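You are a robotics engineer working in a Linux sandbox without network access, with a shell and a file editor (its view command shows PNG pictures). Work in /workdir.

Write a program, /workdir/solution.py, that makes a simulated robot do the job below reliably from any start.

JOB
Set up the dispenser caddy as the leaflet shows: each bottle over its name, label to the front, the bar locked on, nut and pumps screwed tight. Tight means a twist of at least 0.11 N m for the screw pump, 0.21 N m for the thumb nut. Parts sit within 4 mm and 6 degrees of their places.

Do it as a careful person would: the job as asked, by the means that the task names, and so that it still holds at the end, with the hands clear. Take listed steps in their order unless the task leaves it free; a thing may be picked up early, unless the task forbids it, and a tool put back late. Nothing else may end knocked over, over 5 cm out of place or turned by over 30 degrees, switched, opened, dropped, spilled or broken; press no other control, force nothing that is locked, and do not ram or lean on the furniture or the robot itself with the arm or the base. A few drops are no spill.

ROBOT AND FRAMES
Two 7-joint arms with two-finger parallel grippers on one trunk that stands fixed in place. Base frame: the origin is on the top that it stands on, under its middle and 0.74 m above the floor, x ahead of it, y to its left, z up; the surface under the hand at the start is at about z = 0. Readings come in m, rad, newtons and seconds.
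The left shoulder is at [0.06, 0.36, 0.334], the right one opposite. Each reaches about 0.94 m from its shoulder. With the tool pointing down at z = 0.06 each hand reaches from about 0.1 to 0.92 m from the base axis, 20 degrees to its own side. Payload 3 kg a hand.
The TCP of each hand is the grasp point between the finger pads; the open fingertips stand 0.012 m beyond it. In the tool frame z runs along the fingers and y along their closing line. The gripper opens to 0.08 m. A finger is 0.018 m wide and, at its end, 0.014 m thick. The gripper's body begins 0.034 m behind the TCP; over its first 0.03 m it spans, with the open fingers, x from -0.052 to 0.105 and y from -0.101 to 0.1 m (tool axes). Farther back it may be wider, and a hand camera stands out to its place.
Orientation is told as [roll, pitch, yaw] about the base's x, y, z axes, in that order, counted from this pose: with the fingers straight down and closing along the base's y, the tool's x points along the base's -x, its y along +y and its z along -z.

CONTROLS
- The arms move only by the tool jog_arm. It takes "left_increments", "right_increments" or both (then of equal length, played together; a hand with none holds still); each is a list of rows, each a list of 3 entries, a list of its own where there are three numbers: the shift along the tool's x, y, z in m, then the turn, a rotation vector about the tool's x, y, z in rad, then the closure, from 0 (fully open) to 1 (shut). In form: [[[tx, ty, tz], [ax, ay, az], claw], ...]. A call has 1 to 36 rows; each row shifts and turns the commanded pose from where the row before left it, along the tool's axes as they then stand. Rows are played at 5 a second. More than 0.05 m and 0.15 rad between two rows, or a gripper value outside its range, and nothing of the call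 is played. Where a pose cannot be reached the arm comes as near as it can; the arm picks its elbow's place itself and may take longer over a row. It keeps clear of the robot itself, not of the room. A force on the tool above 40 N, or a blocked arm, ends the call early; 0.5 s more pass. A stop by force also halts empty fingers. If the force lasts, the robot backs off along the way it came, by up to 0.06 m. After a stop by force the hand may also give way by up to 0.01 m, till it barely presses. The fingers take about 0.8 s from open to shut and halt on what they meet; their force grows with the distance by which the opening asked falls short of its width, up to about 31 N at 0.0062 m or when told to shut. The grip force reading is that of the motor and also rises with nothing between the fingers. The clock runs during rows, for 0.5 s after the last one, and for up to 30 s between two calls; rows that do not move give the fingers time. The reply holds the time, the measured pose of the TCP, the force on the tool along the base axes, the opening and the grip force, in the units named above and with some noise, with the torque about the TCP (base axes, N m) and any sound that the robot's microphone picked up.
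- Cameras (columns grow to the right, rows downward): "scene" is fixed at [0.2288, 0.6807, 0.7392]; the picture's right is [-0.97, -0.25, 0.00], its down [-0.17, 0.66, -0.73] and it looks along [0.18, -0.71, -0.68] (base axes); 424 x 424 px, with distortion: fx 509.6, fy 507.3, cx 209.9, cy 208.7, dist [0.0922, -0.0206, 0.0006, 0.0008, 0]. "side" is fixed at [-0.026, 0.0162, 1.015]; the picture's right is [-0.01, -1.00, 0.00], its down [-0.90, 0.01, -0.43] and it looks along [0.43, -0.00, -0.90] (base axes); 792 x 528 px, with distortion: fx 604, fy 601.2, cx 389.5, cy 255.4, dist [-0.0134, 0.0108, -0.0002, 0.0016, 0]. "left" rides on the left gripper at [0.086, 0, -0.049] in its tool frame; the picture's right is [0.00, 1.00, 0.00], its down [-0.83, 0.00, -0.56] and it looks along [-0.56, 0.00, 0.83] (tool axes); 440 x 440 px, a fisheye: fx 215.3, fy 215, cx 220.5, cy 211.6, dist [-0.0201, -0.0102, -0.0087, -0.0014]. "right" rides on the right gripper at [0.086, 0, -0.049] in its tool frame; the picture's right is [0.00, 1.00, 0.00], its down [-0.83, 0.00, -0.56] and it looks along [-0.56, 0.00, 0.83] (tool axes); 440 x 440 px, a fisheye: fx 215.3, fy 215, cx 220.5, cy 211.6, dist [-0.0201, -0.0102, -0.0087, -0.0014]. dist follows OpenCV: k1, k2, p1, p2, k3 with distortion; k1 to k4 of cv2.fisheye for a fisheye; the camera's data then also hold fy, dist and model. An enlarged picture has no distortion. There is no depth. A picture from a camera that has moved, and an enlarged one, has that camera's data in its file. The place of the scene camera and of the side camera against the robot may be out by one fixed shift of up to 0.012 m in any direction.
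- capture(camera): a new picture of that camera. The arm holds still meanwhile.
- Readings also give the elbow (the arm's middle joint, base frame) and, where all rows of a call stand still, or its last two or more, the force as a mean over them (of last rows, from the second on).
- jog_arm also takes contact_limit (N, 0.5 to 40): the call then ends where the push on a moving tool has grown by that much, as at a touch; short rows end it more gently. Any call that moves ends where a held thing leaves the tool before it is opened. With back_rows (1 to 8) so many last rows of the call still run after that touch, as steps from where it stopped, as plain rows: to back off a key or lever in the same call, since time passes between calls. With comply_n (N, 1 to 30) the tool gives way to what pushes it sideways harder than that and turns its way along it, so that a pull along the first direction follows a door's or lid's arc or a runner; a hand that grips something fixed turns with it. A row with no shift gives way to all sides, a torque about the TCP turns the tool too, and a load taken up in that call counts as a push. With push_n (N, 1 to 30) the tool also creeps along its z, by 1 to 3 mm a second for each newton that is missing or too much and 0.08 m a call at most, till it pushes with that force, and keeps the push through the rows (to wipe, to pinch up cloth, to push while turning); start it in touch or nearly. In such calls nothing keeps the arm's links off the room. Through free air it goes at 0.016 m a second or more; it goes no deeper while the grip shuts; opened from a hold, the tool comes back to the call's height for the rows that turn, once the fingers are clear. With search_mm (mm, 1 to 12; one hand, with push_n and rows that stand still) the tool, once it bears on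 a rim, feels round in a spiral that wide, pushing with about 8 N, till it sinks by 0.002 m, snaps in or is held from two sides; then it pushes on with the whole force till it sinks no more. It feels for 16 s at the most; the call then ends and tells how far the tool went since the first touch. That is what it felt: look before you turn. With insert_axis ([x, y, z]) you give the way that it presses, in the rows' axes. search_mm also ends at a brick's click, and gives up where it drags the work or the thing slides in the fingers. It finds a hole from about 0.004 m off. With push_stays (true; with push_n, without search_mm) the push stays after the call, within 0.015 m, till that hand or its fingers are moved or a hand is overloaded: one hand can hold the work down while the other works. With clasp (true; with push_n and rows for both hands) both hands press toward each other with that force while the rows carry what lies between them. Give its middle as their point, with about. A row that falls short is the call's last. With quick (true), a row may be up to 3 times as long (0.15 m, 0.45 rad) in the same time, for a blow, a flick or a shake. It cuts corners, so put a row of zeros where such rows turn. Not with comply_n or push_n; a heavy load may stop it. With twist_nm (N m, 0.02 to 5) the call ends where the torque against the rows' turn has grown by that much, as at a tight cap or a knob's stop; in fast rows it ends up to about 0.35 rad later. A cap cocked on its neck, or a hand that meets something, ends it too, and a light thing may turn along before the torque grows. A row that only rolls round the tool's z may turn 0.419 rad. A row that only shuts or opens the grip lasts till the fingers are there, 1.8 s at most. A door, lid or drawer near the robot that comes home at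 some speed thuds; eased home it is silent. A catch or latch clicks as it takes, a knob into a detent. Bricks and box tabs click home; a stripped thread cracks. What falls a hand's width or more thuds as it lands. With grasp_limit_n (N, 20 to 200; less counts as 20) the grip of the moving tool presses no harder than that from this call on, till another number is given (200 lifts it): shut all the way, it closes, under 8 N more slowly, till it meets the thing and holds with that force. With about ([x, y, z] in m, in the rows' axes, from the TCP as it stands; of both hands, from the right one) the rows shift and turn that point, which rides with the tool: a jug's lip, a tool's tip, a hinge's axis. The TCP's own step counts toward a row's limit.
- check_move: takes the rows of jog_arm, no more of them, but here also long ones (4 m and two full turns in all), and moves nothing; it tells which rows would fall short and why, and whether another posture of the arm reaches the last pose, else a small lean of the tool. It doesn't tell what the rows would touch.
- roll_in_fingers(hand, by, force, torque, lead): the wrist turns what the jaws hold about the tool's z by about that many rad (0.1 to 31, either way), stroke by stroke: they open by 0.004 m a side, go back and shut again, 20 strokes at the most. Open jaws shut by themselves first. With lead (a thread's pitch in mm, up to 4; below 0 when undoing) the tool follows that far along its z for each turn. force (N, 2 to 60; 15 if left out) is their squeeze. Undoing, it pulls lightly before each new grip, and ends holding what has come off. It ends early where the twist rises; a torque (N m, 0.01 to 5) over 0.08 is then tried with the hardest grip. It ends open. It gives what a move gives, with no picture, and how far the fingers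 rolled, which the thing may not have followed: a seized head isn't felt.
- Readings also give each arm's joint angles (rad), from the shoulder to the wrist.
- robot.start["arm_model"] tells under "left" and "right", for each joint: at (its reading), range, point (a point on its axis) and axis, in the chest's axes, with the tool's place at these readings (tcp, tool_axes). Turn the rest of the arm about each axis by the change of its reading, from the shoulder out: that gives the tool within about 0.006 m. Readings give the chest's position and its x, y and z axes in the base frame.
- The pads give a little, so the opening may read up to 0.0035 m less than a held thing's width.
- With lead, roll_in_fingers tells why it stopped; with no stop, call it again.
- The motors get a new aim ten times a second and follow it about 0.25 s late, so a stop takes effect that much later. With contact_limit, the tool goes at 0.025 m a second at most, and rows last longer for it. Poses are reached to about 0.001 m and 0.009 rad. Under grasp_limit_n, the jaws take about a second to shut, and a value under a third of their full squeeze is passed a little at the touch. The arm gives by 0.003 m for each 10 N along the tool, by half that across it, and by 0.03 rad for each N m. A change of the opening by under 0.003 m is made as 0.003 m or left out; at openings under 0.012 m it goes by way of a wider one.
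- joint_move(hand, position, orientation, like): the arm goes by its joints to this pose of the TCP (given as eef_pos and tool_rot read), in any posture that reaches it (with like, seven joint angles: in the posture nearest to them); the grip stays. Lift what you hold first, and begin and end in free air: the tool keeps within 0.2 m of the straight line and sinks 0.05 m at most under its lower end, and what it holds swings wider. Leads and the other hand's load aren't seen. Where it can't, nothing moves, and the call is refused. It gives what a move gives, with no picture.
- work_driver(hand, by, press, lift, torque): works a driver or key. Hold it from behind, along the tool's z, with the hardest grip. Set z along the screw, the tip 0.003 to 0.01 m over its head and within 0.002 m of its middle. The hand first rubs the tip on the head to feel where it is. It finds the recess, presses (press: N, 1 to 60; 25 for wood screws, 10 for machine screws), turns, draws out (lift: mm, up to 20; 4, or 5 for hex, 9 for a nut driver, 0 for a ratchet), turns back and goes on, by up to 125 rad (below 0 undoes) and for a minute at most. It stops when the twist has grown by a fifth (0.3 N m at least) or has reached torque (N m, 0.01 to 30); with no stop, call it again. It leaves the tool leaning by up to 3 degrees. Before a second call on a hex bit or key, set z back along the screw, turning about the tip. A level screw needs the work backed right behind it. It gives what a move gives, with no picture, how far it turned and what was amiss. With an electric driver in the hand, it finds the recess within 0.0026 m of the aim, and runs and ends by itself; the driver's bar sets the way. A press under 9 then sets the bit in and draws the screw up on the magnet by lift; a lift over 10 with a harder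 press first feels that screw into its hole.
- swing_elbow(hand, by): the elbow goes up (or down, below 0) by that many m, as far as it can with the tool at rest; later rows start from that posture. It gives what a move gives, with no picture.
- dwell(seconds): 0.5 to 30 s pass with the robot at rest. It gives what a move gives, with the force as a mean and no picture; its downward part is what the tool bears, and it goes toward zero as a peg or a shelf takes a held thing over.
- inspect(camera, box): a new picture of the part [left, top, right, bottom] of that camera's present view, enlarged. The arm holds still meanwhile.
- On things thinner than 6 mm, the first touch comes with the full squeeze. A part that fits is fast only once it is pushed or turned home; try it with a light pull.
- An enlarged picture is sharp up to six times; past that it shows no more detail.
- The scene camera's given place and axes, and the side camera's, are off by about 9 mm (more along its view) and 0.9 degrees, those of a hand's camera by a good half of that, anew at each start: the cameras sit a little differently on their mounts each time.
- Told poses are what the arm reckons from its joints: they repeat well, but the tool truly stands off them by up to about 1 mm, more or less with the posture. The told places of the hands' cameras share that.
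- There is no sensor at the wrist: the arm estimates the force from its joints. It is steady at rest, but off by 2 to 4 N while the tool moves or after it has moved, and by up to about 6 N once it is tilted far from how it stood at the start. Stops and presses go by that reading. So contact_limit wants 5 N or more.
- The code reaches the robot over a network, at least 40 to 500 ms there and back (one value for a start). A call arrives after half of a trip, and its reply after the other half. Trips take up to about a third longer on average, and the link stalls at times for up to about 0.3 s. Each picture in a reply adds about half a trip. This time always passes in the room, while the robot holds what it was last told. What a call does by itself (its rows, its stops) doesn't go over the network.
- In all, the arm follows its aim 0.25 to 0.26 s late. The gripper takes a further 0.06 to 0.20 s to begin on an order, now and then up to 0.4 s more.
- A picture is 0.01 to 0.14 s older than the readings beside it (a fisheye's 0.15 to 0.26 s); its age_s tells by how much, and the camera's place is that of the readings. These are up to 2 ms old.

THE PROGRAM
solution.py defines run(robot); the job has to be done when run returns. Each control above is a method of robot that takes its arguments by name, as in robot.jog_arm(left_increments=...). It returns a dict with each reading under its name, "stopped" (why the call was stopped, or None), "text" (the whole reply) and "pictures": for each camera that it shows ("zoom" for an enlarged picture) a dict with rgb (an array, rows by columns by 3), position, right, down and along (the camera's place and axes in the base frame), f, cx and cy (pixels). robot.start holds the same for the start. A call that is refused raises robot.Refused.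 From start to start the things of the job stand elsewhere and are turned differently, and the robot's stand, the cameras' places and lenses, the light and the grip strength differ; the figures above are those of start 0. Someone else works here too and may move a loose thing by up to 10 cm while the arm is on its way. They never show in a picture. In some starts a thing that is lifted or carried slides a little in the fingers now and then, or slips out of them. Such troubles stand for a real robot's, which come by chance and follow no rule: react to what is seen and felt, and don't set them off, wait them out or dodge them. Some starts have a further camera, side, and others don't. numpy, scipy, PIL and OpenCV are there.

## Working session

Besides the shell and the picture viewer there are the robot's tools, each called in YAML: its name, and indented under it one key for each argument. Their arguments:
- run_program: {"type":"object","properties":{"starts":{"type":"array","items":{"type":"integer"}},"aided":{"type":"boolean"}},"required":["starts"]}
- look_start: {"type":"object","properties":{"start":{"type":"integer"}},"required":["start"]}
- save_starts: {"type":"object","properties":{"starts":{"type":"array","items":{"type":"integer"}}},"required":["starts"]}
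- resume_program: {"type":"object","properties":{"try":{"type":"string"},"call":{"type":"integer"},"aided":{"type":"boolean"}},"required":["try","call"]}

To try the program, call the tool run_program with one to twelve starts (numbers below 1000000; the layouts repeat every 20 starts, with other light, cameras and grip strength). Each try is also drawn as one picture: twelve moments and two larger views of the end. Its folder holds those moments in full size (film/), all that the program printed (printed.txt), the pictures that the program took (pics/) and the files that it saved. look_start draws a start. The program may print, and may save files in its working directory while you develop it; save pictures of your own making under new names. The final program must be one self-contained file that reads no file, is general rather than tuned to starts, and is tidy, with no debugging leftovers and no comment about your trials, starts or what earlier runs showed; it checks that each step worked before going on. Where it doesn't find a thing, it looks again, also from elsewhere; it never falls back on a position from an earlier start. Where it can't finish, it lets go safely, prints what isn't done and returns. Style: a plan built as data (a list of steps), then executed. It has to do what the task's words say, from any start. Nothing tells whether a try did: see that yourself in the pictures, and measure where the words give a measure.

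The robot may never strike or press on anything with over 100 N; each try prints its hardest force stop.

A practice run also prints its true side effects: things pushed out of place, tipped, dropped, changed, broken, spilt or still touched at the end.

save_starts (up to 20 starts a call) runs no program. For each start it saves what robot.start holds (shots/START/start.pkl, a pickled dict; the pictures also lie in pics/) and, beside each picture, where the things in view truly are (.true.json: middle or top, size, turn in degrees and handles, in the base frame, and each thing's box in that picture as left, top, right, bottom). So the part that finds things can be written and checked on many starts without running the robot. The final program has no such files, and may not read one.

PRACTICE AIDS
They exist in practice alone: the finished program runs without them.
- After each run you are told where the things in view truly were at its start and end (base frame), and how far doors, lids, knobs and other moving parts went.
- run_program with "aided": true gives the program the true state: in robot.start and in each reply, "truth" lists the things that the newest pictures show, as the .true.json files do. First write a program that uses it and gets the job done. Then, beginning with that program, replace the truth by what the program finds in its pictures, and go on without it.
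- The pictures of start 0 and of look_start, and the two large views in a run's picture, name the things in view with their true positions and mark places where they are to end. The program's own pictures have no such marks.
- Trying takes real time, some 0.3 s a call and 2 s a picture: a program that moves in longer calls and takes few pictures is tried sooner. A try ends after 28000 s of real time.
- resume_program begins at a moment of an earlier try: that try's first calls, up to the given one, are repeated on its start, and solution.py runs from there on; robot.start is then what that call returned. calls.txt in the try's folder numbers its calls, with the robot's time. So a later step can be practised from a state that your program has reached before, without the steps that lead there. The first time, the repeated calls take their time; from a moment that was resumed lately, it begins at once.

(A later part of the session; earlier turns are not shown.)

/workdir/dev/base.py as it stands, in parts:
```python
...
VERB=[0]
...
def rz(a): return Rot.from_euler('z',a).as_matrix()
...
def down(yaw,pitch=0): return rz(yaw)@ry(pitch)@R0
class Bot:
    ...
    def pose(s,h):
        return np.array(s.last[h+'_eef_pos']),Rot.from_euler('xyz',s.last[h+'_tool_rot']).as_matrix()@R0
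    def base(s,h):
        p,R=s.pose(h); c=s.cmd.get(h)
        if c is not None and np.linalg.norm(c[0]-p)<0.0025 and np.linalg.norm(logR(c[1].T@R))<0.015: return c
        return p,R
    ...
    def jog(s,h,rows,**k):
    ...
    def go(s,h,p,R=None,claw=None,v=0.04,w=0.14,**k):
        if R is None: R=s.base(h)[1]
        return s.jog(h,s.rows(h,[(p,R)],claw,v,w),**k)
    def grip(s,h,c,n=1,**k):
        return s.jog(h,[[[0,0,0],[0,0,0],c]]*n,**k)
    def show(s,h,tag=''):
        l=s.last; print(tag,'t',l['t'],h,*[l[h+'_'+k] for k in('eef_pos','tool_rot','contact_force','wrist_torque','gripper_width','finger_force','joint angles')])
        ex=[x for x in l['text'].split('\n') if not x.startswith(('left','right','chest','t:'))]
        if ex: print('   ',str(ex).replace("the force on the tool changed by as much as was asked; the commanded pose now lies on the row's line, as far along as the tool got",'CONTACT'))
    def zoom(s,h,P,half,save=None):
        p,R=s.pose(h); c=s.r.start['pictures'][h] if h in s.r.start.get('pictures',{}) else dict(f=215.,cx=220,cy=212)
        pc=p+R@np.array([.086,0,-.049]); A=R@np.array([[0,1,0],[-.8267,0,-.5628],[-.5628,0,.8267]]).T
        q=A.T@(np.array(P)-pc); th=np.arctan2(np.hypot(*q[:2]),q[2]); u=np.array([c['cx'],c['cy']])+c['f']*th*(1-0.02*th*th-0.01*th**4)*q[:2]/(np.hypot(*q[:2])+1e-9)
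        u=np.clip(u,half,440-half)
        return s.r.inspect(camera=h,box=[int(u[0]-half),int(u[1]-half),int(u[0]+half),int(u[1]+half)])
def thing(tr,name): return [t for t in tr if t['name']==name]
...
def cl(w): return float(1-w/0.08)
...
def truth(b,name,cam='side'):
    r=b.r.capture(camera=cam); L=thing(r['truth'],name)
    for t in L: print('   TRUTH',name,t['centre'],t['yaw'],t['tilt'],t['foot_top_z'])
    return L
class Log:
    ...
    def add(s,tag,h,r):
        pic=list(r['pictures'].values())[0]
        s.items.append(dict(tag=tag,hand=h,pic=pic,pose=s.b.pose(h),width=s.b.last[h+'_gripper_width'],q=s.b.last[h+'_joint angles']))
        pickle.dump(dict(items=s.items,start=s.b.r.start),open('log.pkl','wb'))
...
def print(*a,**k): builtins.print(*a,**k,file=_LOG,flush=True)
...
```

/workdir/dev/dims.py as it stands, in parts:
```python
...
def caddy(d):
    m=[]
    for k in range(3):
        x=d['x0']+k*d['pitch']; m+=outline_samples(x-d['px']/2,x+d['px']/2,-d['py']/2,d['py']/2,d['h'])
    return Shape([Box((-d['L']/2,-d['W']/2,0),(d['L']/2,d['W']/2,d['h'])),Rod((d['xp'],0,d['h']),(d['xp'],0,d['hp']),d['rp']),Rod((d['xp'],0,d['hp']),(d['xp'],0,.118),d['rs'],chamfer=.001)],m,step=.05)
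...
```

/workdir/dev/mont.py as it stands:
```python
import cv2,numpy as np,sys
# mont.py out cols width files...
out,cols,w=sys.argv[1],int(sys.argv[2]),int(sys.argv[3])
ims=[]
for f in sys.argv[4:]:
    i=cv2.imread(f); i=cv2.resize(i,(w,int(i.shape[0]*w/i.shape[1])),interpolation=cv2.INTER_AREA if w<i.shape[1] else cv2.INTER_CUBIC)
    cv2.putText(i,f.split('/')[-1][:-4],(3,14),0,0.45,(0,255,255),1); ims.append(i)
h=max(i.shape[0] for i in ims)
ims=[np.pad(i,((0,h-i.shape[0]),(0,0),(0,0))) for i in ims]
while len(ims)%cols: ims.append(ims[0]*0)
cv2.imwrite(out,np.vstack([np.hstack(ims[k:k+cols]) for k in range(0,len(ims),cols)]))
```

```bash
cd /workdir && cat runs/012_start14/log.txt
```

```text
   jog 94.9 [0.2603, -0.1461, 0.1998] [-0.002, 0.0, 0.0] [0.2, -0.1, 0.1] [0.03, -0.1, -0.01] 0.0601 0.1 q7 0.538
    ["right joints allow a turn about the tool's z of: [2.094, -5.236]"]
   jog 97.2 [0.2614, -0.1458, 0.0691] [-0.003, 0.002, 0.002] [-0.7, 0.3, 0.3] [-0.19, -0.13, 0.06] 0.0601 0.0 q7 0.881
    ["right joints allow a turn about the tool's z of: [1.222, -1.571]"]
   jog 99.0 [0.2616, -0.1457, 0.0669] [-0.003, 0.004, 0.002] [-0.5, 0.5, -0.6] [-0.2, 0.0, 0.14] 0.0601 0.0 q7 0.965
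    ["right hand out of reach, approached as far as the arm can: row 1 (row 1: the arm would meet the robot's body; short by 0.006 m and 0.0 rad)", "right joints allow a turn about the tool's z of: [1.047, -0.349]"]
t: 99.0
left_eef_pos: [0.4013, 0.3981, 0.303]
left_tool_rot: [0.01, 0.002, -0.004]
left_contact_force: [0.5, 0.6, -0.1]
left_wrist_torque: [-0.02, 0.08, -0.29]
left_gripper_width: 0.0458
left_finger_force: 0.0
left_joint angles: [-0.394, -0.639, 0.281, 2.731, 0.182, 1.037, -0.264]
left_elbow: [-0.046, 0.2912, 0.635]
right_eef_pos: [0.2616, -0.1457, 0.0669]
right_tool_rot: [-0.003, 0.004, 0.002]
right_contact_force: [-0.5, 0.5, -0.6]
right_wrist_torque: [-0.2, 0.0, 0.14]
right_gripper_width: 0.0601
right_finger_force: 0.0
right_joint angles: [-0.138, 0.03, 0.885, 3.023, -0.222, 0.108, 0.965]
right_elbow: [0.13, -0.3049, 0.6478]
right hand out of reach, approached as far as the arm can: row 1 (row 1: the arm would meet the robot's body; short by 0.006 m and 0.0 rad)
right joints allow a turn about the tool's z of: [1.047, -0.349]
chest position: [-0.0001, 0.0001, 0.334]
chest axes: [[1.0, 0.0, 0.0], [0.0, 1.0, 0.0], [0.0, 0.0, 1.0]] None ['stopped', 'text', 't', 'left_eef_pos', 'left_tool_rot', 'left_contact_force', 'left_wrist_torque', 'left_gripper_width', 'left_finger_force', 'left_joint angles', 'left_elbow', 'right_eef_pos', 'right_tool_rot', 'right_contact_force', 'right_wrist_torque', 'right_gripper_width', 'right_finger_force', 'right_joint angles', 'right_elbow', 'right hand out of reach, approached as far as the arm can', "right joints allow a turn about the tool's z of", 'chest position', 'chest axes', 'truth', 'pictures']
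   jog 100.8 [0.261, -0.1459, 0.0144] [0.004, -0.004, 0.002] [0.4, -0.2, -0.2] [-0.09, 0.11, 0.1] 0.0601 0.1 q7 1.962
    ["right joints allow a turn about the tool's z of: [2.269, -5.585]"]
   jog 101.9 [0.2609, -0.1462, 0.0142] [0.002, -0.004, 0.002] [-0.1, -0.7, 1.4] [-0.11, 0.07, 0.11] 0.03 19.5 q7 1.963
    ["right joints allow a turn about the tool's z of: [2.269, -5.585]"]
   jog 106.3 [0.2595, -0.1469, 0.1698] [-0.002, 0.002, 0.0] [0.7, 1.1, -1.6] [-0.14, 0.18, -0.01] 0.03 19.9 q7 0.407
    ["right joints allow a turn about the tool's z of: [1.92, -4.189]"]
   jog 108.5 [0.3907, -0.0732, 0.1701] [-0.002, 0.002, 0.0] [-1.1, 0.7, -1.5] [-0.27, -0.16, 0.1] 0.03 20.4 q7 0.656
    ["right joints allow a turn about the tool's z of: [2.094, -4.189]"]
   jog 109.4 [0.3898, -0.0732, 0.1449] [-0.002, 0.002, 0.0] [0.2, 0.1, -1.1] [-0.09, 0.05, 0.11] 0.03 20.3 q7 0.763
    ["right joints allow a turn about the tool's z of: [1.222, -5.061]"]
   jog 113.1 [0.3906, -0.0722, 0.1309] [-0.002, 0.002, 0.0] [-0.1, 1.9, -0.1] [-0.25, 0.12, -0.01] 0.03 20.3 q7 0.836
    ["right joints allow a turn about the tool's z of: [1.222, -5.061]", "stopped in row 10 (right hand): CONTACT"]
   TRUTH thumb nut [0.391, -0.072, 0.127] -90.0 0 [0.117, 0.138]
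roll 141.6 [0.3902, -0.0718, 0.1308] [0.005, 0.002, 0.004] [0.2, -0.7, 1.0] [-0.1, -0.01, 0.01] 0.0467 0.1 q7 0.78
    ['fingers rolled: 6.283', 'strokes: 3']
   TRUTH thumb nut [0.391, -0.072, 0.121] -90.0 0 [0.111, 0.132]
roll 168.8 [0.3905, -0.0717, 0.129] [0.002, -0.007, 0.002] [-0.7, -0.5, -0.3] [0.0, -0.11, 0.0] 0.0458 0.0 q7 0.784
    ['fingers rolled: 6.283', 'strokes: 3']
   TRUTH thumb nut [0.391, -0.072, 0.12] -90.0 0 [0.11, 0.131]
roll 196.6 [0.39, -0.0718, 0.1278] [-0.002, -0.009, 0.002] [-0.1, -0.4, -0.9] [-0.11, 0.13, 0.08] 0.0458 0.0 q7 0.784
    ['fingers rolled: 6.283', 'strokes: 3']
   TRUTH thumb nut [0.391, -0.072, 0.119] -90.0 0 [0.108, 0.129]
```

```bash
cd /workdir
cat > solution.py <<'EOF'
import sys,os; sys.path.insert(0,'/workdir/dev')
from base import *
VERB[0]=1
def run(robot):
    b=Bot(robot); lg=Log(b)
    c,cy=np.array([0.385,0.04,0]),np.radians(-87); ex=rz(cy)[:,0]
    h='right'; p=np.array([0.261,-0.146,0]); q=c+ex*0.112
    def look(tag,P,half):
        b.last=robot.dwell(seconds=0.5); lg.add(tag,h,b.zoom(h,P,half))
    for k in range(6):
        b.last=robot.roll_in_fingers(hand=h,by=6.28,force=15,torque=0.25,lead=1.25); b.cmd[h]=None; b.show(h,'roll'); stop='stopped' in b.last['text']; print(truth(b,'thumb nut','right')); truth(b,'dispenser caddy','right')
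        if stop: break
    look('after',q+Z*0.125,70)
EOF
```

```text
(no output)
```

resume_program:
  try: "012_start14"
  call: 93
  aided: true

```text
start 14: the program ran to its end; ended at 302 s after 14 calls; force stops 0; side effects: none; picture: runs/013_start14/film.png
truly, at the start (base frame, m): dispenser caddy middle [0.385, 0.04, 0.059], turned -87.0 degrees; shampoo bottle middle [0.404, 0.334, 0.056], turned 159.0 degrees; conditioner bottle middle [0.312, 0.241, 0.056], turned -94.0 degrees; body wash bottle middle [0.461, 0.234, 0.056], turned 137.0 degrees; locking bar middle [0.246, 0.017, 0.015], turned -105.0 degrees; screw pump middle [0.389, -0.214, 0.076], turned -86.0 degrees; screw pump middle [0.403, -0.277, 0.076], turned -78.0 degrees; screw pump middle [0.443, -0.376, 0.013], turned 108.0 degrees; thumb nut middle [0.261, -0.146, 0.011], turned -90.0 degrees; leaflet middle [0.627, 0.096, 0.133], turned -85.0 degrees; pump stand middle [0.412, -0.276, 0.047], turned -78.0 degrees
truly, at the end (base frame, m): dispenser caddy middle [0.385, 0.04, 0.059], turned -87.0 degrees; shampoo bottle middle [0.379, 0.136, 0.064], turned -87.0 degrees; conditioner bottle middle [0.384, 0.066, 0.064], turned -87.0 degrees; body wash bottle middle [0.387, -0.005, 0.064], turned -87.0 degrees; locking bar middle [0.385, 0.037, 0.101], turned -87.0 degrees; screw pump middle [0.389, -0.214, 0.076], turned -86.0 degrees; screw pump middle [0.403, -0.277, 0.076], turned -78.0 degrees; screw pump middle [0.443, -0.376, 0.013], turned 108.0 degrees; thumb nut middle [0.391, -0.072, 0.115], turned -152.0 degrees; bar rest middle [0.245, 0.011, 0.006], turned -105.0 degrees; pump stand middle [0.412, -0.276, 0.047], turned -78.0 degrees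; leaflet middle [0.627, 0.096, 0.133], turned -85.0 degrees
```

```bash
cd /workdir && cat runs/013_start14/log.txt; tail -22 runs/013_start14/calls.txt
```

```text
roll 224.2 [0.3902, -0.0717, 0.1226] [-0.012, -0.002, 0.0] [-0.4, 0.6, 0.0] [-0.1, 0.01, -0.02] 0.0458 0.1 q7 0.796
    ['fingers rolled: 6.283', 'strokes: 3']
   TRUTH thumb nut [0.391, -0.072, 0.118] -90.0 0 [0.107, 0.128]
[{'name': 'thumb nut', 'centre': [0.391, -0.072, 0.118], 'size': [0.03, 0.03, 0.021], 'yaw': -90.0, 'tilt': 0, 'foot_top_z': [0.107, 0.128]}]
   TRUTH dispenser caddy [0.385, 0.04, 0.059] -87.0 0 [0.0, 0.118]
roll 251.8 [0.3904, -0.0717, 0.1211] [-0.012, -0.002, 0.0] [-1.4, 0.2, 0.1] [-0.19, -0.23, 0.06] 0.0458 0.1 q7 0.794
    ['fingers rolled: 6.283', 'strokes: 3']
   TRUTH thumb nut [0.391, -0.072, 0.116] -90.0 0 [0.106, 0.127]
[{'name': 'thumb nut', 'centre': [0.391, -0.072, 0.116], 'size': [0.03, 0.03, 0.021], 'yaw': -90.0, 'tilt': 0, 'foot_top_z': [0.106, 0.127]}]
   TRUTH dispenser caddy [0.385, 0.04, 0.059] -87.0 0 [0.0, 0.118]
roll 279.2 [0.39, -0.072, 0.1195] [-0.014, 0.004, -0.002] [-0.9, -0.1, -0.6] [0.0, -0.02, 0.04] 0.0458 0.1 q7 0.791
    ['fingers rolled: 6.283', 'strokes: 3']
   TRUTH thumb nut [0.391, -0.072, 0.115] -91.0 0 [0.105, 0.126]
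[{'name': 'thumb nut', 'centre': [0.391, -0.072, 0.115], 'size': [0.03, 0.03, 0.021], 'yaw': -91.0, 'tilt': 0, 'foot_top_z': [0.105, 0.126]}]
   TRUTH dispenser caddy [0.385, 0.04, 0.059] -87.0 0 [0.0, 0.118]
roll 301.2 [0.3901, -0.072, 0.1193] [0.005, 0.014, 1.817] [0.1, -1.1, 0.0] [0.1, -0.05, 0.08] 0.046 0.0 q7 -0.991
    ['fingers rolled: 0.942', 'strokes: 3', 'stopped: the twist at the wrist rose to the torque asked for']
   TRUTH thumb nut [0.391, -0.072, 0.115] -152.0 0 [0.104, 0.125]
[{'name': 'thumb nut', 'centre': [0.391, -0.072, 0.115], 'size': [0.03, 0.03, 0.021], 'yaw': -152.0, 'tilt': 0, 'foot_top_z': [0.104, 0.125]}]
   TRUTH dispenser caddy [0.385, 0.04, 0.059] -87.0 0 [0.0, 0.118]
86 114.4 s dwell
87 114.4 s inspect
88 141.7 s roll_in_fingers
89 141.7 s capture
90 169.3 s roll_in_fingers
91 169.3 s capture
92 196.9 s roll_in_fingers
93 197.0 s capture
94 224.2 s roll_in_fingers
95 224.2 s capture
96 224.3 s capture
97 251.8 s roll_in_fingers
98 251.8 s capture
99 251.9 s capture
100 279.2 s roll_in_fingers
101 279.2 s capture
102 279.3 s capture
103 301.2 s roll_in_fingers
104 301.2 s capture
105 301.3 s capture
106 302.4 s dwell
107 302.4 s inspect
```

```bash
cd /workdir
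cat > solution.py <<'EOF'
import sys,os; sys.path.insert(0,'/workdir/dev')
from base import *
VERB[0]=1
def run(robot):
    b=Bot(robot); lg=Log(b)
    c,cy=np.array([0.385,0.04,0]),np.radians(-87); ex=rz(cy)[:,0]
    h='right'; 
    def look(tag,P,half):
        b.last=robot.dwell(seconds=0.5); lg.add(tag,h,b.zoom(h,P,half))
    p,R=b.pose(h); b.go(h,p+Z*0.1); 
    p=np.array([0.398,-0.2134,0]); y=np.radians(4)
    b.go(h,p+Z*0.2,down(y),claw=cl(0.05)); look('pump',p+Z*.1,70); b.go(h,p+Z*0.155); look('pump',p+Z*.11,70)
    b.go(h,p+Z*0.11,v=0.01); b.grip(h,1); look('gripped',p+Z*.11,90); b.go(h,p+Z*0.24,v=0.02); look('held',p+Z*.20,110)
    q=np.array([0.3875,-0.0045,0])
    b.go(h,q+Z*0.24,v=0.02); b.go(h,q+Z*0.225,v=0.02); look('held',q+Z*0.15,110)
    b.go(h,q+Z*0.15,v=0.01,contact_limit=6); look('in',q+Z*.13,90)
    b.go(h,q+Z*0.11,v=0.002,contact_limit=6); print(truth(b,'screw pump','right')); look('onneck',q+Z*0.125,90)
EOF
```

```text
(no output)
```

resume_program:
  try: "013_start14"
  call: 107
  aided: true

```text
start 14: the program ran to its end; ended at 331 s after 25 calls; force stops 0; side effects: pd pump0 is still touched; picture: runs/014_start14/film.png
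truly, at the start (base frame, m): dispenser caddy middle [0.385, 0.04, 0.059], turned -87.0 degrees; shampoo bottle middle [0.404, 0.334, 0.056], turned 159.0 degrees; conditioner bottle middle [0.312, 0.241, 0.056], turned -94.0 degrees; body wash bottle middle [0.461, 0.234, 0.056], turned 137.0 degrees; locking bar middle [0.246, 0.017, 0.015], turned -105.0 degrees; screw pump middle [0.389, -0.214, 0.076], turned -86.0 degrees; screw pump middle [0.403, -0.277, 0.076], turned -78.0 degrees; screw pump middle [0.443, -0.376, 0.013], turned 108.0 degrees; thumb nut middle [0.261, -0.146, 0.011], turned -90.0 degrees; leaflet middle [0.627, 0.096, 0.133], turned -85.0 degrees; pump stand middle [0.412, -0.276, 0.047], turned -78.0 degrees
truly, at the end (base frame, m): dispenser caddy middle [0.385, 0.04, 0.059], turned -87.0 degrees; shampoo bottle middle [0.379, 0.136, 0.064], turned -87.0 degrees; conditioner bottle middle [0.384, 0.066, 0.064], turned -87.0 degrees; body wash bottle middle [0.388, -0.005, 0.064], turned -87.0 degrees; locking bar middle [0.385, 0.037, 0.101], turned -87.0 degrees; screw pump middle [0.379, -0.006, 0.096], turned -79.0 degrees; screw pump middle [0.403, -0.277, 0.076], turned -78.0 degrees; screw pump middle [0.443, -0.376, 0.013], turned 108.0 degrees; thumb nut middle [0.391, -0.072, 0.115], turned -152.0 degrees; bar rest middle [0.245, 0.011, 0.006], turned -105.0 degrees; leaflet middle [0.627, 0.096, 0.133], turned -85.0 degrees; pump stand middle [0.412, -0.276, 0.047], turned -78.0 degrees
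```

```bash
cd /workdir && grep -v 'joints allow.*\]"\]$' runs/014_start14/log.txt; tail -3 runs/014_start14/calls.txt; python3 dev/mont.py v/a.png 4 400 $(ls runs/014_start14/pics/*zoom.png | tail -7)
```

```text
   jog 303.6 [0.3902, -0.0721, 0.2202] [0.003, 0.012, 1.817] [-0.8, 0.6, 0.1] [-0.13, -0.02, -0.06] 0.046 0.2 q7 -1.175
   jog 306.8 [0.3973, -0.214, 0.2007] [-0.002, 0.004, 0.064] [-1.0, 0.2, 1.7] [-0.13, 0.0, -0.05] 0.0501 0.1 q7 0.152
   jog 308.8 [0.397, -0.2138, 0.155] [-0.003, 0.005, 0.068] [-0.1, -0.3, 0.4] [-0.14, -0.07, 0.09] 0.0501 0.0 q7 0.192
   jog 311.5 [0.3974, -0.2134, 0.1101] [-0.003, 0.003, 0.07] [-0.8, -0.9, 0.6] [-0.03, -0.18, -0.04] 0.0501 0.1 q7 0.314
   jog 313.1 [0.3974, -0.2135, 0.11] [-0.004, 0.003, 0.068] [-1.0, -0.8, 0.7] [-0.05, -0.2, -0.04] 0.0295 19.9 q7 0.314
   jog 316.2 [0.397, -0.2137, 0.24] [0.0, 0.002, 0.068] [-0.2, 0.2, 0.3] [-0.14, -0.15, -0.04] 0.0295 19.9 q7 0.12
   jog 320.1 [0.3879, -0.0045, 0.2403] [-0.002, 0.0, 0.068] [1.0, 0.3, -0.5] [-0.24, 0.11, 0.16] 0.0293 19.1 q7 0.686
   jog 320.8 [0.3877, -0.0046, 0.2254] [0.0, 0.0, 0.068] [-0.9, -0.2, 0.2] [-0.07, -0.13, 0.14] 0.0293 19.3 q7 0.714
   jog 325.5 [0.3873, -0.0045, 0.1496] [0.0, 0.0, 0.068] [-0.5, 0.9, 1.5] [-0.14, 0.04, 0.14] 0.0293 19.1 q7 0.942
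   jog 329.5 [0.387, -0.0047, 0.1303] [0.0, 0.0, 0.068] [0.4, 0.7, 0.6] [-0.12, 0.09, 0.09] 0.0293 19.4 q7 1.002
    ["right joints allow a turn about the tool's z of: [1.222, -5.236]", "stopped in row 11 (right hand): CONTACT"]
   TRUTH screw pump [0.379, -0.007, 0.096] -79.0 0 [0.036, 0.155]
   TRUTH screw pump [0.403, -0.277, 0.076] -78.0 0 [0.016, 0.135]
   TRUTH screw pump [0.443, -0.376, 0.013] 108.0 90 [-0.006, 0.032]
[{'name': 'screw pump', 'centre': [0.379, -0.007, 0.096], 'size': [0.03, 0.048, 0.119], 'yaw': -79.0, 'tilt': 0, 'foot_top_z': [0.036, 0.155]}, {'name': 'screw pump', 'centre': [0.403, -0.277, 0.076], 'size': [0.03, 0.048, 0.119], 'yaw': -78.0, 'tilt': 0, 'foot_top_z': [0.016, 0.135]}, {'name': 'screw pump', 'centre': [0.443, -0.376, 0.013], 'size': [0.03, 0.048, 0.119], 'yaw': 108.0, 'tilt': 90, 'foot_top_z': [-0.006, 0.032]}]
130 329.5 s capture
131 330.6 s dwell
132 330.7 s inspect
```

View /workdir/v/a.png

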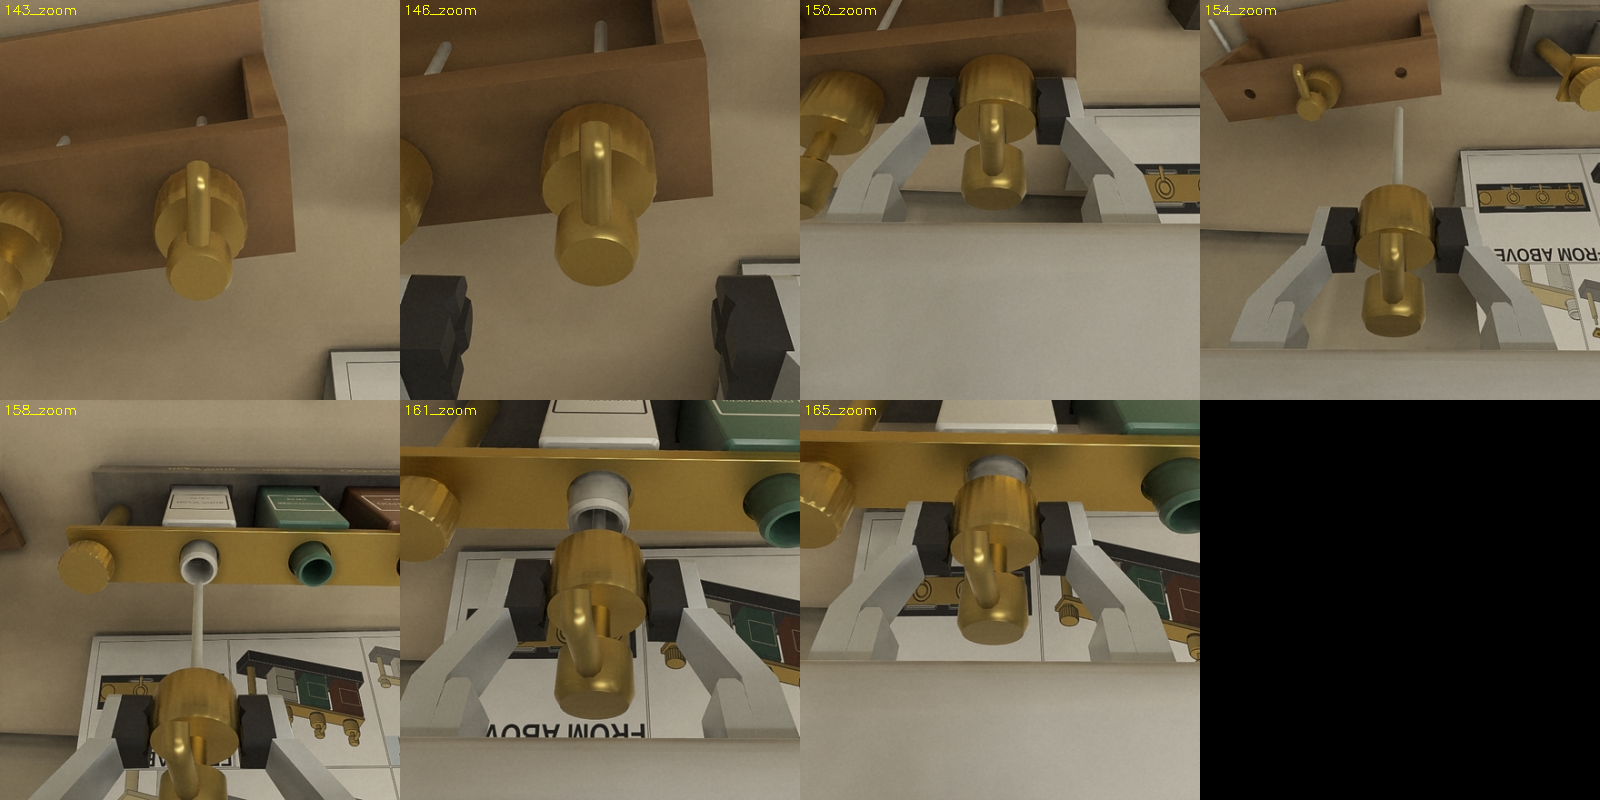

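```bash
cd /workdir
cat > solution.py <<'EOF'
import sys,os; sys.path.insert(0,'/workdir/dev')
from base import *
def run(robot):
    b=Bot(robot); lg=Log(b); h='right'
    def tp():
        r=robot.capture(camera='right'); t=[t for t in thing(r['truth'],'screw pump') if t['centre'][1]>-0.1][0]; c=thing(r['truth'],'dispenser caddy'); w=thing(r['truth'],'body wash bottle')
        l=b.last; print(l['t'],l[h+'_eef_pos'],round(l[h+'_tool_rot'][2],2),l[h+'_contact_force'],l[h+'_wrist_torque'],l[h+'_gripper_width'],l[h+'_joint angles'][6],'|',t['yaw'],t['tilt'],t['foot_top_z'],c and c[0]['yaw'],w and w[0]['yaw'],l['stopped'])
    def turn(a,n):
        for k in range(n):
            b.jog(h,[[[0,0,0.003*a/n/6.283/2],[0,0,a/n/2],1]]*2,twist_nm=0.2); tp()
            if b.last['stopped']: return True
    def back(a):
        b.grip(h,cl(0.05)); p,R=b.base(h); b.go(h,p+Z*0.045); 
        b.jog(h,[[[0,0,0],[0,0,-a/14],cl(0.05)]]*14); b.go(h,p,v=0.01,contact_limit=8); b.grip(h,1); print('regrip'); tp()
    turn(1.0,2)
    for k in range(3):
        back(5.6 if k==0 else 5.6-0.0)
        if turn(5.6,7): break
        break
    b.last=robot.dwell(seconds=0.5); lg.add('x',h,b.zoom(h,[0.3875,-0.0045,0.125],90))
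EOF
sed -i 's/back(5.6 if k==0 else 5.6-0.0)/back(3.14)/; s/if turn(5.6,7): break/if turn(3.14,4): break/; /^        break$/d; s/range(3):/range(5):/' solution.py; tail -6 solution.py
```

```text
        b.jog(h,[[[0,0,0],[0,0,-a/14],cl(0.05)]]*14); b.go(h,p,v=0.01,contact_limit=8); b.grip(h,1); print('regrip'); tp()
    turn(1.0,2)
    for k in range(5):
        back(3.14)
        if turn(3.14,4): break
    b.last=robot.dwell(seconds=0.5); lg.add('x',h,b.zoom(h,[0.3875,-0.0045,0.125],90))
```

resume_program:
  try: "014_start14"
  call: 132
  aided: true

```text
start 14: the program crashed; ended at 329 s after 2 calls; force stops 0; side effects: none; picture: runs/015_start14/film.png
truly, at the start (base frame, m): dispenser caddy middle [0.385, 0.04, 0.059], turned -87.0 degrees; shampoo bottle middle [0.404, 0.334, 0.056], turned 159.0 degrees; conditioner bottle middle [0.312, 0.241, 0.056], turned -94.0 degrees; body wash bottle middle [0.461, 0.234, 0.056], turned 137.0 degrees; locking bar middle [0.246, 0.017, 0.015], turned -105.0 degrees; screw pump middle [0.389, -0.214, 0.076], turned -86.0 degrees; screw pump middle [0.403, -0.277, 0.076], turned -78.0 degrees; screw pump middle [0.443, -0.376, 0.013], turned 108.0 degrees; thumb nut middle [0.261, -0.146, 0.011], turned -90.0 degrees; leaflet middle [0.627, 0.096, 0.133], turned -85.0 degrees; pump stand middle [0.412, -0.276, 0.047], turned -78.0 degrees
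truly, at the end (base frame, m): dispenser caddy middle [0.385, 0.04, 0.059], turned -87.0 degrees; shampoo bottle middle [0.379, 0.136, 0.064], turned -87.0 degrees; conditioner bottle middle [0.384, 0.066, 0.064], turned -87.0 degrees; body wash bottle middle [0.387, -0.005, 0.064], turned -87.0 degrees; locking bar middle [0.385, 0.037, 0.101], turned -87.0 degrees; screw pump middle [0.388, -0.214, 0.076], turned -83.0 degrees; screw pump middle [0.403, -0.277, 0.076], turned -78.0 degrees; screw pump middle [0.443, -0.376, 0.013], turned 108.0 degrees; thumb nut middle [0.391, -0.072, 0.115], turned -152.0 degrees; bar rest middle [0.245, 0.011, 0.006], turned -105.0 degrees; leaflet middle [0.627, 0.096, 0.133], turned -85.0 degrees; pump stand middle [0.412, -0.276, 0.047], turned -78.0 degrees
Traceback (most recent call last):
  File "solution.py", line 15, in run
    turn(1.0,2)
    ~~~~^^^^^^^
  File "solution.py", line 10, in turn
    b.jog(h,[[[0,0,0.003*a/n/6.283/2],[0,0,a/n/2],1]]*2,twist_nm=0.2); tp()
                                                                       ~~^^
  File "solution.py", line 6, in tp
    r=robot.capture(camera='right'); t=[t for t in thing(r['truth'],'screw pump') if t['centre'][1]>-0.1][0]; c=thing(r['truth'],'dispenser caddy'); w=thing(r['truth'],'body wash bottle')
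                                       ~~~~~~~~~~~~~~~~~~~~~~~~~~~~~~~~~~~~~~~~~~~~~~~~~~~~~~~~~~~~~~~~~~^^^
IndexError: list index out of range
```

```bash
cd /workdir && cat runs/015_start14/log.txt; tail -3 runs/015_start14/calls.txt
```

```text
132 327.6 s inspect
133 328.5 s jog_arm
134 328.6 s capture
```

resume_program:
  try: "014_start14"
  call: 132
  aided: true

```text
start 14: the program crashed; ended at 329 s after 2 calls; force stops 0; side effects: none; picture: runs/016_start14/film.png
truly, at the start (base frame, m): dispenser caddy middle [0.385, 0.04, 0.059], turned -87.0 degrees; shampoo bottle middle [0.404, 0.334, 0.056], turned 159.0 degrees; conditioner bottle middle [0.312, 0.241, 0.056], turned -94.0 degrees; body wash bottle middle [0.461, 0.234, 0.056], turned 137.0 degrees; locking bar middle [0.246, 0.017, 0.015], turned -105.0 degrees; screw pump middle [0.389, -0.214, 0.076], turned -86.0 degrees; screw pump middle [0.403, -0.277, 0.076], turned -78.0 degrees; screw pump middle [0.443, -0.376, 0.013], turned 108.0 degrees; thumb nut middle [0.261, -0.146, 0.011], turned -90.0 degrees; leaflet middle [0.627, 0.096, 0.133], turned -85.0 degrees; pump stand middle [0.412, -0.276, 0.047], turned -78.0 degrees
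truly, at the end (base frame, m): dispenser caddy middle [0.385, 0.04, 0.059], turned -87.0 degrees; shampoo bottle middle [0.379, 0.136, 0.064], turned -87.0 degrees; conditioner bottle middle [0.384, 0.066, 0.064], turned -87.0 degrees; body wash bottle middle [0.387, -0.005, 0.064], turned -87.0 degrees; locking bar middle [0.385, 0.037, 0.101], turned -87.0 degrees; screw pump middle [0.388, -0.214, 0.076], turned -83.0 degrees; screw pump middle [0.403, -0.277, 0.076], turned -78.0 degrees; screw pump middle [0.443, -0.376, 0.013], turned 108.0 degrees; thumb nut middle [0.391, -0.072, 0.115], turned -152.0 degrees; bar rest middle [0.245, 0.011, 0.006], turned -105.0 degrees; leaflet middle [0.627, 0.096, 0.133], turned -85.0 degrees; pump stand middle [0.412, -0.276, 0.047], turned -78.0 degrees
Traceback (most recent call last):
  File "solution.py", line 15, in run
    turn(1.0,2)
    ~~~~^^^^^^^
  File "solution.py", line 10, in turn
    b.jog(h,[[[0,0,0.003*a/n/6.283/2],[0,0,a/n/2],1]]*2,twist_nm=0.2); tp()
                                                                       ~~^^
  File "solution.py", line 6, in tp
    r=robot.capture(camera='right'); t=[t for t in thing(r['truth'],'screw pump') if t['centre'][1]>-0.1][0]; c=thing(r['truth'],'dispenser caddy'); w=thing(r['truth'],'body wash bottle')
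                                       ~~~~~~~~~~~~~~~~~~~~~~~~~~~~~~~~~~~~~~~~~~~~~~~~~~~~~~~~~~~~~~~~~~^^^
IndexError: list index out of range
```

```bash
cd /workdir && cat runs/016_start14/log.txt; tail -3 runs/016_start14/calls.txt; diff <(cut -d' ' -f1-4 runs/014_start14/calls.txt) <(cut -d' ' -f1-4 runs/015_start14/calls.txt) | head -20
```

```text
132 327.6 s inspect
133 328.5 s jog_arm
134 328.6 s capture
119,132c119,134
< 119 316.2 s jog_arm
< 120 317.3 s dwell
< 121 317.3 s inspect
< 122 320.1 s jog_arm
< 123 320.8 s jog_arm
< 124 321.9 s dwell
< 125 321.9 s inspect
< 126 325.5 s jog_arm
< 127 326.6 s dwell
< 128 326.6 s inspect
< 129 329.5 s jog_arm
< 130 329.5 s capture
< 131 330.6 s dwell
< 132 330.7 s inspect
---
> 119 315.7 s jog_arm
> 120 316.7 s dwell
> 121 316.8 s inspect
> 122 319.5 s jog_arm
```

```bash
cd /workdir && python3 - <<'EOF'
s=open('solution.py').read()
s=s.replace("    turn(1.0,2)\n","""    q=np.array([0.3875,-0.0045,0]); p=np.array([0.398,-0.2134,0]); y=np.radians(7)
    while b.last[h+'_gripper_width']<0.02:
        b.go(h,b.pose(h)[0]*[1,1,0]+Z*0.2,claw=cl(0.05))
        b.go(h,p+Z*0.2,down(y)); b.go(h,p+Z*0.11,v=0.02); b.grip(h,1); b.go(h,p+Z*0.24,v=0.02); b.show(h,'lift')
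    b.go(h,q+Z*0.24,v=0.02); b.go(h,q+Z*0.15,v=0.01,contact_limit=6); b.go(h,q+Z*0.11,v=0.002,contact_limit=6); tp()
    turn(1.0,2)
""")
open('solution.py','w').write(s)
EOF
```

```text
(no output)
```

resume_program:
  try: "014_start14"
  call: 132
  aided: true

```text
start 14: the program ran to its end; ended at 401 s after 69 calls; force stops 0; side effects: pd pump0 is still touched; picture: runs/017_start14/film.png
truly, at the start (base frame, m): dispenser caddy middle [0.385, 0.04, 0.059], turned -87.0 degrees; shampoo bottle middle [0.404, 0.334, 0.056], turned 159.0 degrees; conditioner bottle middle [0.312, 0.241, 0.056], turned -94.0 degrees; body wash bottle middle [0.461, 0.234, 0.056], turned 137.0 degrees; locking bar middle [0.246, 0.017, 0.015], turned -105.0 degrees; screw pump middle [0.389, -0.214, 0.076], turned -86.0 degrees; screw pump middle [0.403, -0.277, 0.076], turned -78.0 degrees; screw pump middle [0.443, -0.376, 0.013], turned 108.0 degrees; thumb nut middle [0.261, -0.146, 0.011], turned -90.0 degrees; leaflet middle [0.627, 0.096, 0.133], turned -85.0 degrees; pump stand middle [0.412, -0.276, 0.047], turned -78.0 degrees
truly, at the end (base frame, m): dispenser caddy middle [0.385, 0.04, 0.059], turned -87.0 degrees; shampoo bottle middle [0.379, 0.136, 0.064], turned -87.0 degrees; conditioner bottle middle [0.384, 0.066, 0.064], turned -87.0 degrees; body wash bottle middle [0.387, -0.004, 0.064], turned -85.0 degrees; locking bar middle [0.385, 0.037, 0.101], turned -87.0 degrees; screw pump middle [0.378, -0.007, 0.09], turned -71.0 degrees; thumb nut middle [0.391, -0.072, 0.115], turned -152.0 degrees; bar rest middle [0.245, 0.011, 0.006], turned -105.0 degrees; leaflet middle [0.627, 0.096, 0.133], turned -85.0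 degrees; pump stand middle [0.412, -0.276, 0.047], turned -78.0 degrees
```

```bash
cd /workdir && cat runs/017_start14/log.txt; tail -3 runs/017_start14/calls.txt
```

```text
lift 335.1 [0.3967, -0.2134, 0.24] [0.0, -0.004, 0.121] [-1.1, -0.8, -0.3] [-0.03, -0.2, 0.04] 0.0295 19.8 q7 0.07
    ["right joints allow a turn about the tool's z of: [2.443, -4.712]"]
345.2 [0.3875, -0.0042, 0.1294] 0.12 [0.5, 0.7, 1.9] [-0.22, 0.1, 0.07] 0.0295 0.96 | -83.0 0 [0.036, 0.155] -87.0 -87.0 stopped in row 13 (right hand): the force on the tool changed by as much as was asked; the commanded pose now lies on the row's line, as far along as the tool got
346.3 [0.3876, -0.0045, 0.1292] -0.37 [0.1, -0.8, 0.1] [-0.16, 0.09, 0.05] 0.0295 1.412 | -111.0 0 [0.036, 0.155] -87.0 -88.0 None
347.3 [0.3875, -0.0045, 0.1287] -0.87 [0.0, -1.0, -0.4] [-0.23, 0.04, 0.0] 0.0295 1.868 | -140.0 0 [0.036, 0.155] -87.0 -88.0 None
regrip
356.4 [0.3878, -0.0043, 0.1284] 2.26 [-1.0, 0.1, 1.3] [-0.03, -0.1, -0.02] 0.0295 -1.168 | -140.0 0 [0.036, 0.155] -87.0 -88.0 None
357.4 [0.3872, -0.0046, 0.1282] 1.47 [-3.8, -3.0, 0.7] [-0.02, 0.08, 0.06] 0.0295 -0.436 | 174.0 1 [0.035, 0.155] -87.0 -88.0 None
358.4 [0.3867, -0.0045, 0.1278] 0.69 [-4.5, -1.3, 1.8] [-0.12, -0.13, -0.03] 0.0295 0.3 | 129.0 1 [0.035, 0.154] -87.0 -88.0 None
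359.4 [0.3862, -0.0037, 0.1275] -0.1 [-2.3, 2.4, -0.4] [-0.28, 0.13, 0.04] 0.0295 1.051 | 85.0 1 [0.034, 0.154] -87.0 -88.0 None
360.7 [0.3868, -0.0028, 0.1268] -0.88 [-3.5, 1.2, 0.5] [-0.12, -0.27, 0.08] 0.0295 1.803 | 40.0 1 [0.034, 0.153] -87.0 -88.0 None
regrip
370.2 [0.3878, -0.0038, 0.1267] 2.26 [-0.3, -0.7, 0.6] [-0.21, -0.05, 0.01] 0.0295 -1.297 | 40.0 0 [0.034, 0.153] -87.0 -88.0 None
371.2 [0.3876, -0.0043, 0.1264] 1.48 [-0.7, 0.4, -0.2] [-0.14, 0.11, 0.12] 0.0295 -0.545 | -5.0 0 [0.034, 0.153] -87.0 -88.0 None
372.2 [0.3873, -0.0041, 0.1262] 0.69 [-4.3, -0.2, 1.7] [-0.14, -0.18, 0.12] 0.0295 0.222 | -51.0 1 [0.033, 0.153] -87.0 -88.0 None
373.2 [0.3871, -0.0037, 0.1258] -0.09 [-3.0, -1.3, 0.4] [-0.18, -0.08, 0.05] 0.0295 0.979 | -95.0 1 [0.033, 0.152] -87.0 -88.0 None
374.3 [0.3875, -0.0035, 0.1254] -0.88 [-1.8, 1.8, -0.4] [-0.03, 0.08, 0.01] 0.0295 1.738 | -140.0 1 [0.033, 0.152] -87.0 -88.0 None
regrip
383.3 [0.3882, -0.0041, 0.1257] 2.26 [-0.4, 0.0, 0.1] [-0.22, -0.05, 0.06] 0.0295 -1.363 | -141.0 0 [0.033, 0.152] -87.0 -88.0 None
384.4 [0.3878, -0.0044, 0.1254] 1.48 [-3.3, -2.2, 0.3] [-0.03, -0.07, 0.16] 0.0295 -0.604 | 175.0 1 [0.032, 0.152] -87.0 -88.0 None
385.4 [0.3871, -0.0039, 0.1249] 0.69 [-3.5, -0.6, -0.3] [-0.19, 0.07, 0.16] 0.0295 0.171 | 129.0 1 [0.032, 0.151] -87.0 -88.0 None
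386.4 [0.3869, -0.0036, 0.1247] -0.1 [-3.2, 2.1, 0.6] [-0.06, 0.02, -0.01] 0.0295 0.93 | 84.0 1 [0.031, 0.151] -87.0 -88.0 None
387.4 [0.3871, -0.0032, 0.1243] -0.88 [-3.9, 2.0, 1.3] [-0.09, 0.22, 0.04] 0.0295 1.698 | 39.0 0 [0.031, 0.15] -87.0 -88.0 None
regrip
396.5 [0.3882, -0.0041, 0.1244] 2.26 [-1.5, -1.9, 0.4] [-0.14, -0.1, 0.04] 0.0295 -1.424 | 39.0 0 [0.031, 0.15] -87.0 -88.0 None
397.7 [0.3879, -0.0046, 0.124] 1.47 [-3.7, -2.1, 1.5] [-0.15, 0.07, 0.08] 0.0295 -0.658 | -6.0 1 [0.031, 0.15] -87.0 -88.0 None
398.7 [0.387, -0.0044, 0.1235] 0.69 [-5.7, -1.8, 1.3] [-0.1, -0.03, 0.03] 0.0295 0.113 | -51.0 1 [0.03, 0.15] -87.0 -88.0 None
399.9 [0.388, -0.0034, 0.1232] 0.14 [1.1, 0.9, 0.9] [-0.2, 0.02, -0.08] 0.0291 0.641 | -70.0 0 [0.03, 0.149] -87.0 -85.0 stopped in row 2 (right hand): the torque grew by the amount asked; the commanded pose is now the measured one
199 399.9 s capture
200 401.0 s dwell
201 401.0 s inspect
```

```bash
cd /workdir
cat > solution.py <<'EOF'
import sys,os; sys.path.insert(0,'/workdir/dev')
from base import *
def run(robot):
    b=Bot(robot); lg=Log(b); h='right'
    def tp():
        r=robot.capture(camera='right'); t=[t for t in thing(r['truth'],'screw pump') if t['centre'][1]>-0.1][0]; c=thing(r['truth'],'dispenser caddy'); w=thing(r['truth'],'body wash bottle')
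        l=b.last; print(l['t'],l[h+'_eef_pos'],round(l[h+'_tool_rot'][2],3),l[h+'_contact_force'],l[h+'_wrist_torque'],l[h+'_gripper_width'],l[h+'_joint angles'][6],'|',t['yaw'],t['tilt'],t['foot_top_z'],c and c[0]['yaw'],w and w[0]['yaw'],l['stopped'],[x for x in l['text'].split('\n') if 'sound' in x or 'heard' in x])
    tp()
    for k in range(16):
        b.jog(h,[[[0,0,0],[0,0,0.04],1]]+[[[0,0,0],[0,0,0],1]]*3); tp()
    b.grip(h,cl(.05)); tp()
EOF
```

```text
(no output)
```

resume_program:
  try: "017_start14"
  call: 201
  aided: true

```text
start 14: the program ran to its end; ended at 425 s after 35 calls; force stops 0; side effects: none; picture: runs/018_start14/film.png
truly, at the start (base frame, m): dispenser caddy middle [0.385, 0.04, 0.059], turned -87.0 degrees; shampoo bottle middle [0.404, 0.334, 0.056], turned 159.0 degrees; conditioner bottle middle [0.312, 0.241, 0.056], turned -94.0 degrees; body wash bottle middle [0.461, 0.234, 0.056], turned 137.0 degrees; locking bar middle [0.246, 0.017, 0.015], turned -105.0 degrees; screw pump middle [0.389, -0.214, 0.076], turned -86.0 degrees; screw pump middle [0.403, -0.277, 0.076], turned -78.0 degrees; screw pump middle [0.443, -0.376, 0.013], turned 108.0 degrees; thumb nut middle [0.261, -0.146, 0.011], turned -90.0 degrees; leaflet middle [0.627, 0.096, 0.133], turned -85.0 degrees; pump stand middle [0.412, -0.276, 0.047], turned -78.0 degrees
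truly, at the end (base frame, m): dispenser caddy middle [0.385, 0.04, 0.059], turned -87.0 degrees; shampoo bottle middle [0.379, 0.136, 0.064], turned -87.0 degrees; conditioner bottle middle [0.384, 0.066, 0.064], turned -87.0 degrees; body wash bottle middle [0.387, -0.004, 0.064], turned -89.0 degrees; locking bar middle [0.385, 0.037, 0.101], turned -87.0 degrees; screw pump middle [0.378, -0.005, 0.09], turned -86.0 degrees; screw pump middle [0.403, -0.278, 0.076], turned -78.0 degrees; screw pump middle [0.443, -0.376, 0.013], turned 108.0 degrees; thumb nut middle [0.391, -0.072, 0.115], turned -152.0 degrees; bar rest middle [0.245, 0.011, 0.006], turned -105.0 degrees; leaflet middle [0.627, 0.096, 0.133], turned -85.0 degrees; pump stand middle [0.412, -0.276, 0.047], turned -78.0 degrees
```

```bash
cd /workdir && cat runs/018_start14/log.txt; tail -3 runs/018_start14/calls.txt
```

```text
401.0 [0.388, -0.0034, 0.1234] 0.143 [1.4, 0.8, 1.0] [-0.17, 0.02, -0.09] 0.029 0.641 | -71.0 0 [0.03, 0.149] -87.0 -85.0 None []
402.5 [0.3874, -0.0037, 0.1235] 0.105 [-0.1, -0.2, 0.4] [-0.04, -0.09, 0.15] 0.029 0.679 | -73.0 0 [0.03, 0.149] -87.0 -87.0 None []
403.9 [0.3877, -0.0036, 0.1235] 0.067 [0.4, -0.3, 0.8] [0.08, -0.22, 0.05] 0.029 0.717 | -75.0 0 [0.03, 0.149] -87.0 -89.0 None []
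405.4 [0.3877, -0.0037, 0.1234] 0.03 [-0.3, -0.5, 1.5] [-0.03, -0.13, 0.31] 0.029 0.752 | -77.0 0 [0.03, 0.149] -87.0 -89.0 None []
406.8 [0.3878, -0.0037, 0.1234] -0.01 [0.0, 0.4, 0.7] [-0.15, 0.05, 0.13] 0.029 0.789 | -79.0 0 [0.03, 0.149] -87.0 -89.0 None []
408.2 [0.3878, -0.0038, 0.1234] -0.049 [0.0, 0.4, 0.8] [-0.15, -0.13, 0.15] 0.029 0.827 | -82.0 0 [0.03, 0.149] -87.0 -89.0 None []
409.6 [0.3878, -0.0038, 0.1234] -0.085 [0.2, 0.3, 0.4] [-0.24, -0.01, 0.26] 0.029 0.862 | -84.0 0 [0.03, 0.149] -87.0 -89.0 None []
411.0 [0.3878, -0.0036, 0.1234] -0.129 [-0.4, 0.0, 0.1] [-0.13, -0.06, 0.38] 0.029 0.909 | -86.0 0 [0.03, 0.149] -87.0 -89.0 None []
412.4 [0.3879, -0.0037, 0.1234] -0.164 [-0.1, -1.4, 0.2] [-0.12, -0.15, 0.29] 0.0289 0.944 | -86.0 0 [0.03, 0.149] -87.0 -89.0 None []
414.1 [0.3878, -0.0037, 0.1232] -0.21 [0.8, -3.2, 0.0] [-0.07, -0.06, 0.35] 0.029 0.99 | -86.0 0 [0.03, 0.149] -87.0 -89.0 None []
415.5 [0.3874, -0.0039, 0.1232] -0.251 [-0.2, -1.8, -0.2] [-0.05, -0.02, 0.28] 0.0291 1.03 | -86.0 0 [0.03, 0.149] -87.0 -89.0 None []
416.9 [0.3876, -0.004, 0.1232] -0.288 [0.5, -1.7, -0.3] [0.07, -0.02, 0.2] 0.0293 1.065 | -86.0 0 [0.03, 0.149] -87.0 -89.0 None []
418.4 [0.3873, -0.0041, 0.1232] -0.328 [-0.6, -2.7, -0.1] [-0.02, -0.04, 0.24] 0.0293 1.096 | -86.0 0 [0.03, 0.149] -87.0 -89.0 None []
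419.9 [0.3873, -0.0041, 0.1231] -0.37 [-0.7, -0.7, 0.3] [-0.1, -0.07, 0.22] 0.0294 1.138 | -86.0 0 [0.03, 0.149] -87.0 -89.0 None []
421.3 [0.3872, -0.0042, 0.1231] -0.405 [-0.9, -0.7, -0.6] [-0.13, -0.06, 0.32] 0.0294 1.173 | -86.0 0 [0.03, 0.149] -87.0 -89.0 None []
422.7 [0.3872, -0.0043, 0.1231] -0.45 [-0.2, -0.7, -0.5] [-0.01, -0.08, 0.22] 0.0294 1.216 | -86.0 0 [0.03, 0.149] -87.0 -89.0 None []
424.2 [0.3868, -0.0036, 0.1232] -0.489 [-0.6, -2.1, -0.1] [-0.08, 0.09, 0.12] 0.0293 1.258 | -86.0 0 [0.03, 0.149] -87.0 -89.0 None []
425.4 [0.3868, -0.0036, 0.1232] -0.497 [-0.3, -0.1, -0.4] [0.03, 0.03, -0.08] 0.0503 1.265 | -86.0 0 [0.03, 0.149] -87.0 -89.0 None []
234 424.2 s capture
235 425.4 s jog_arm
236 425.4 s capture
```

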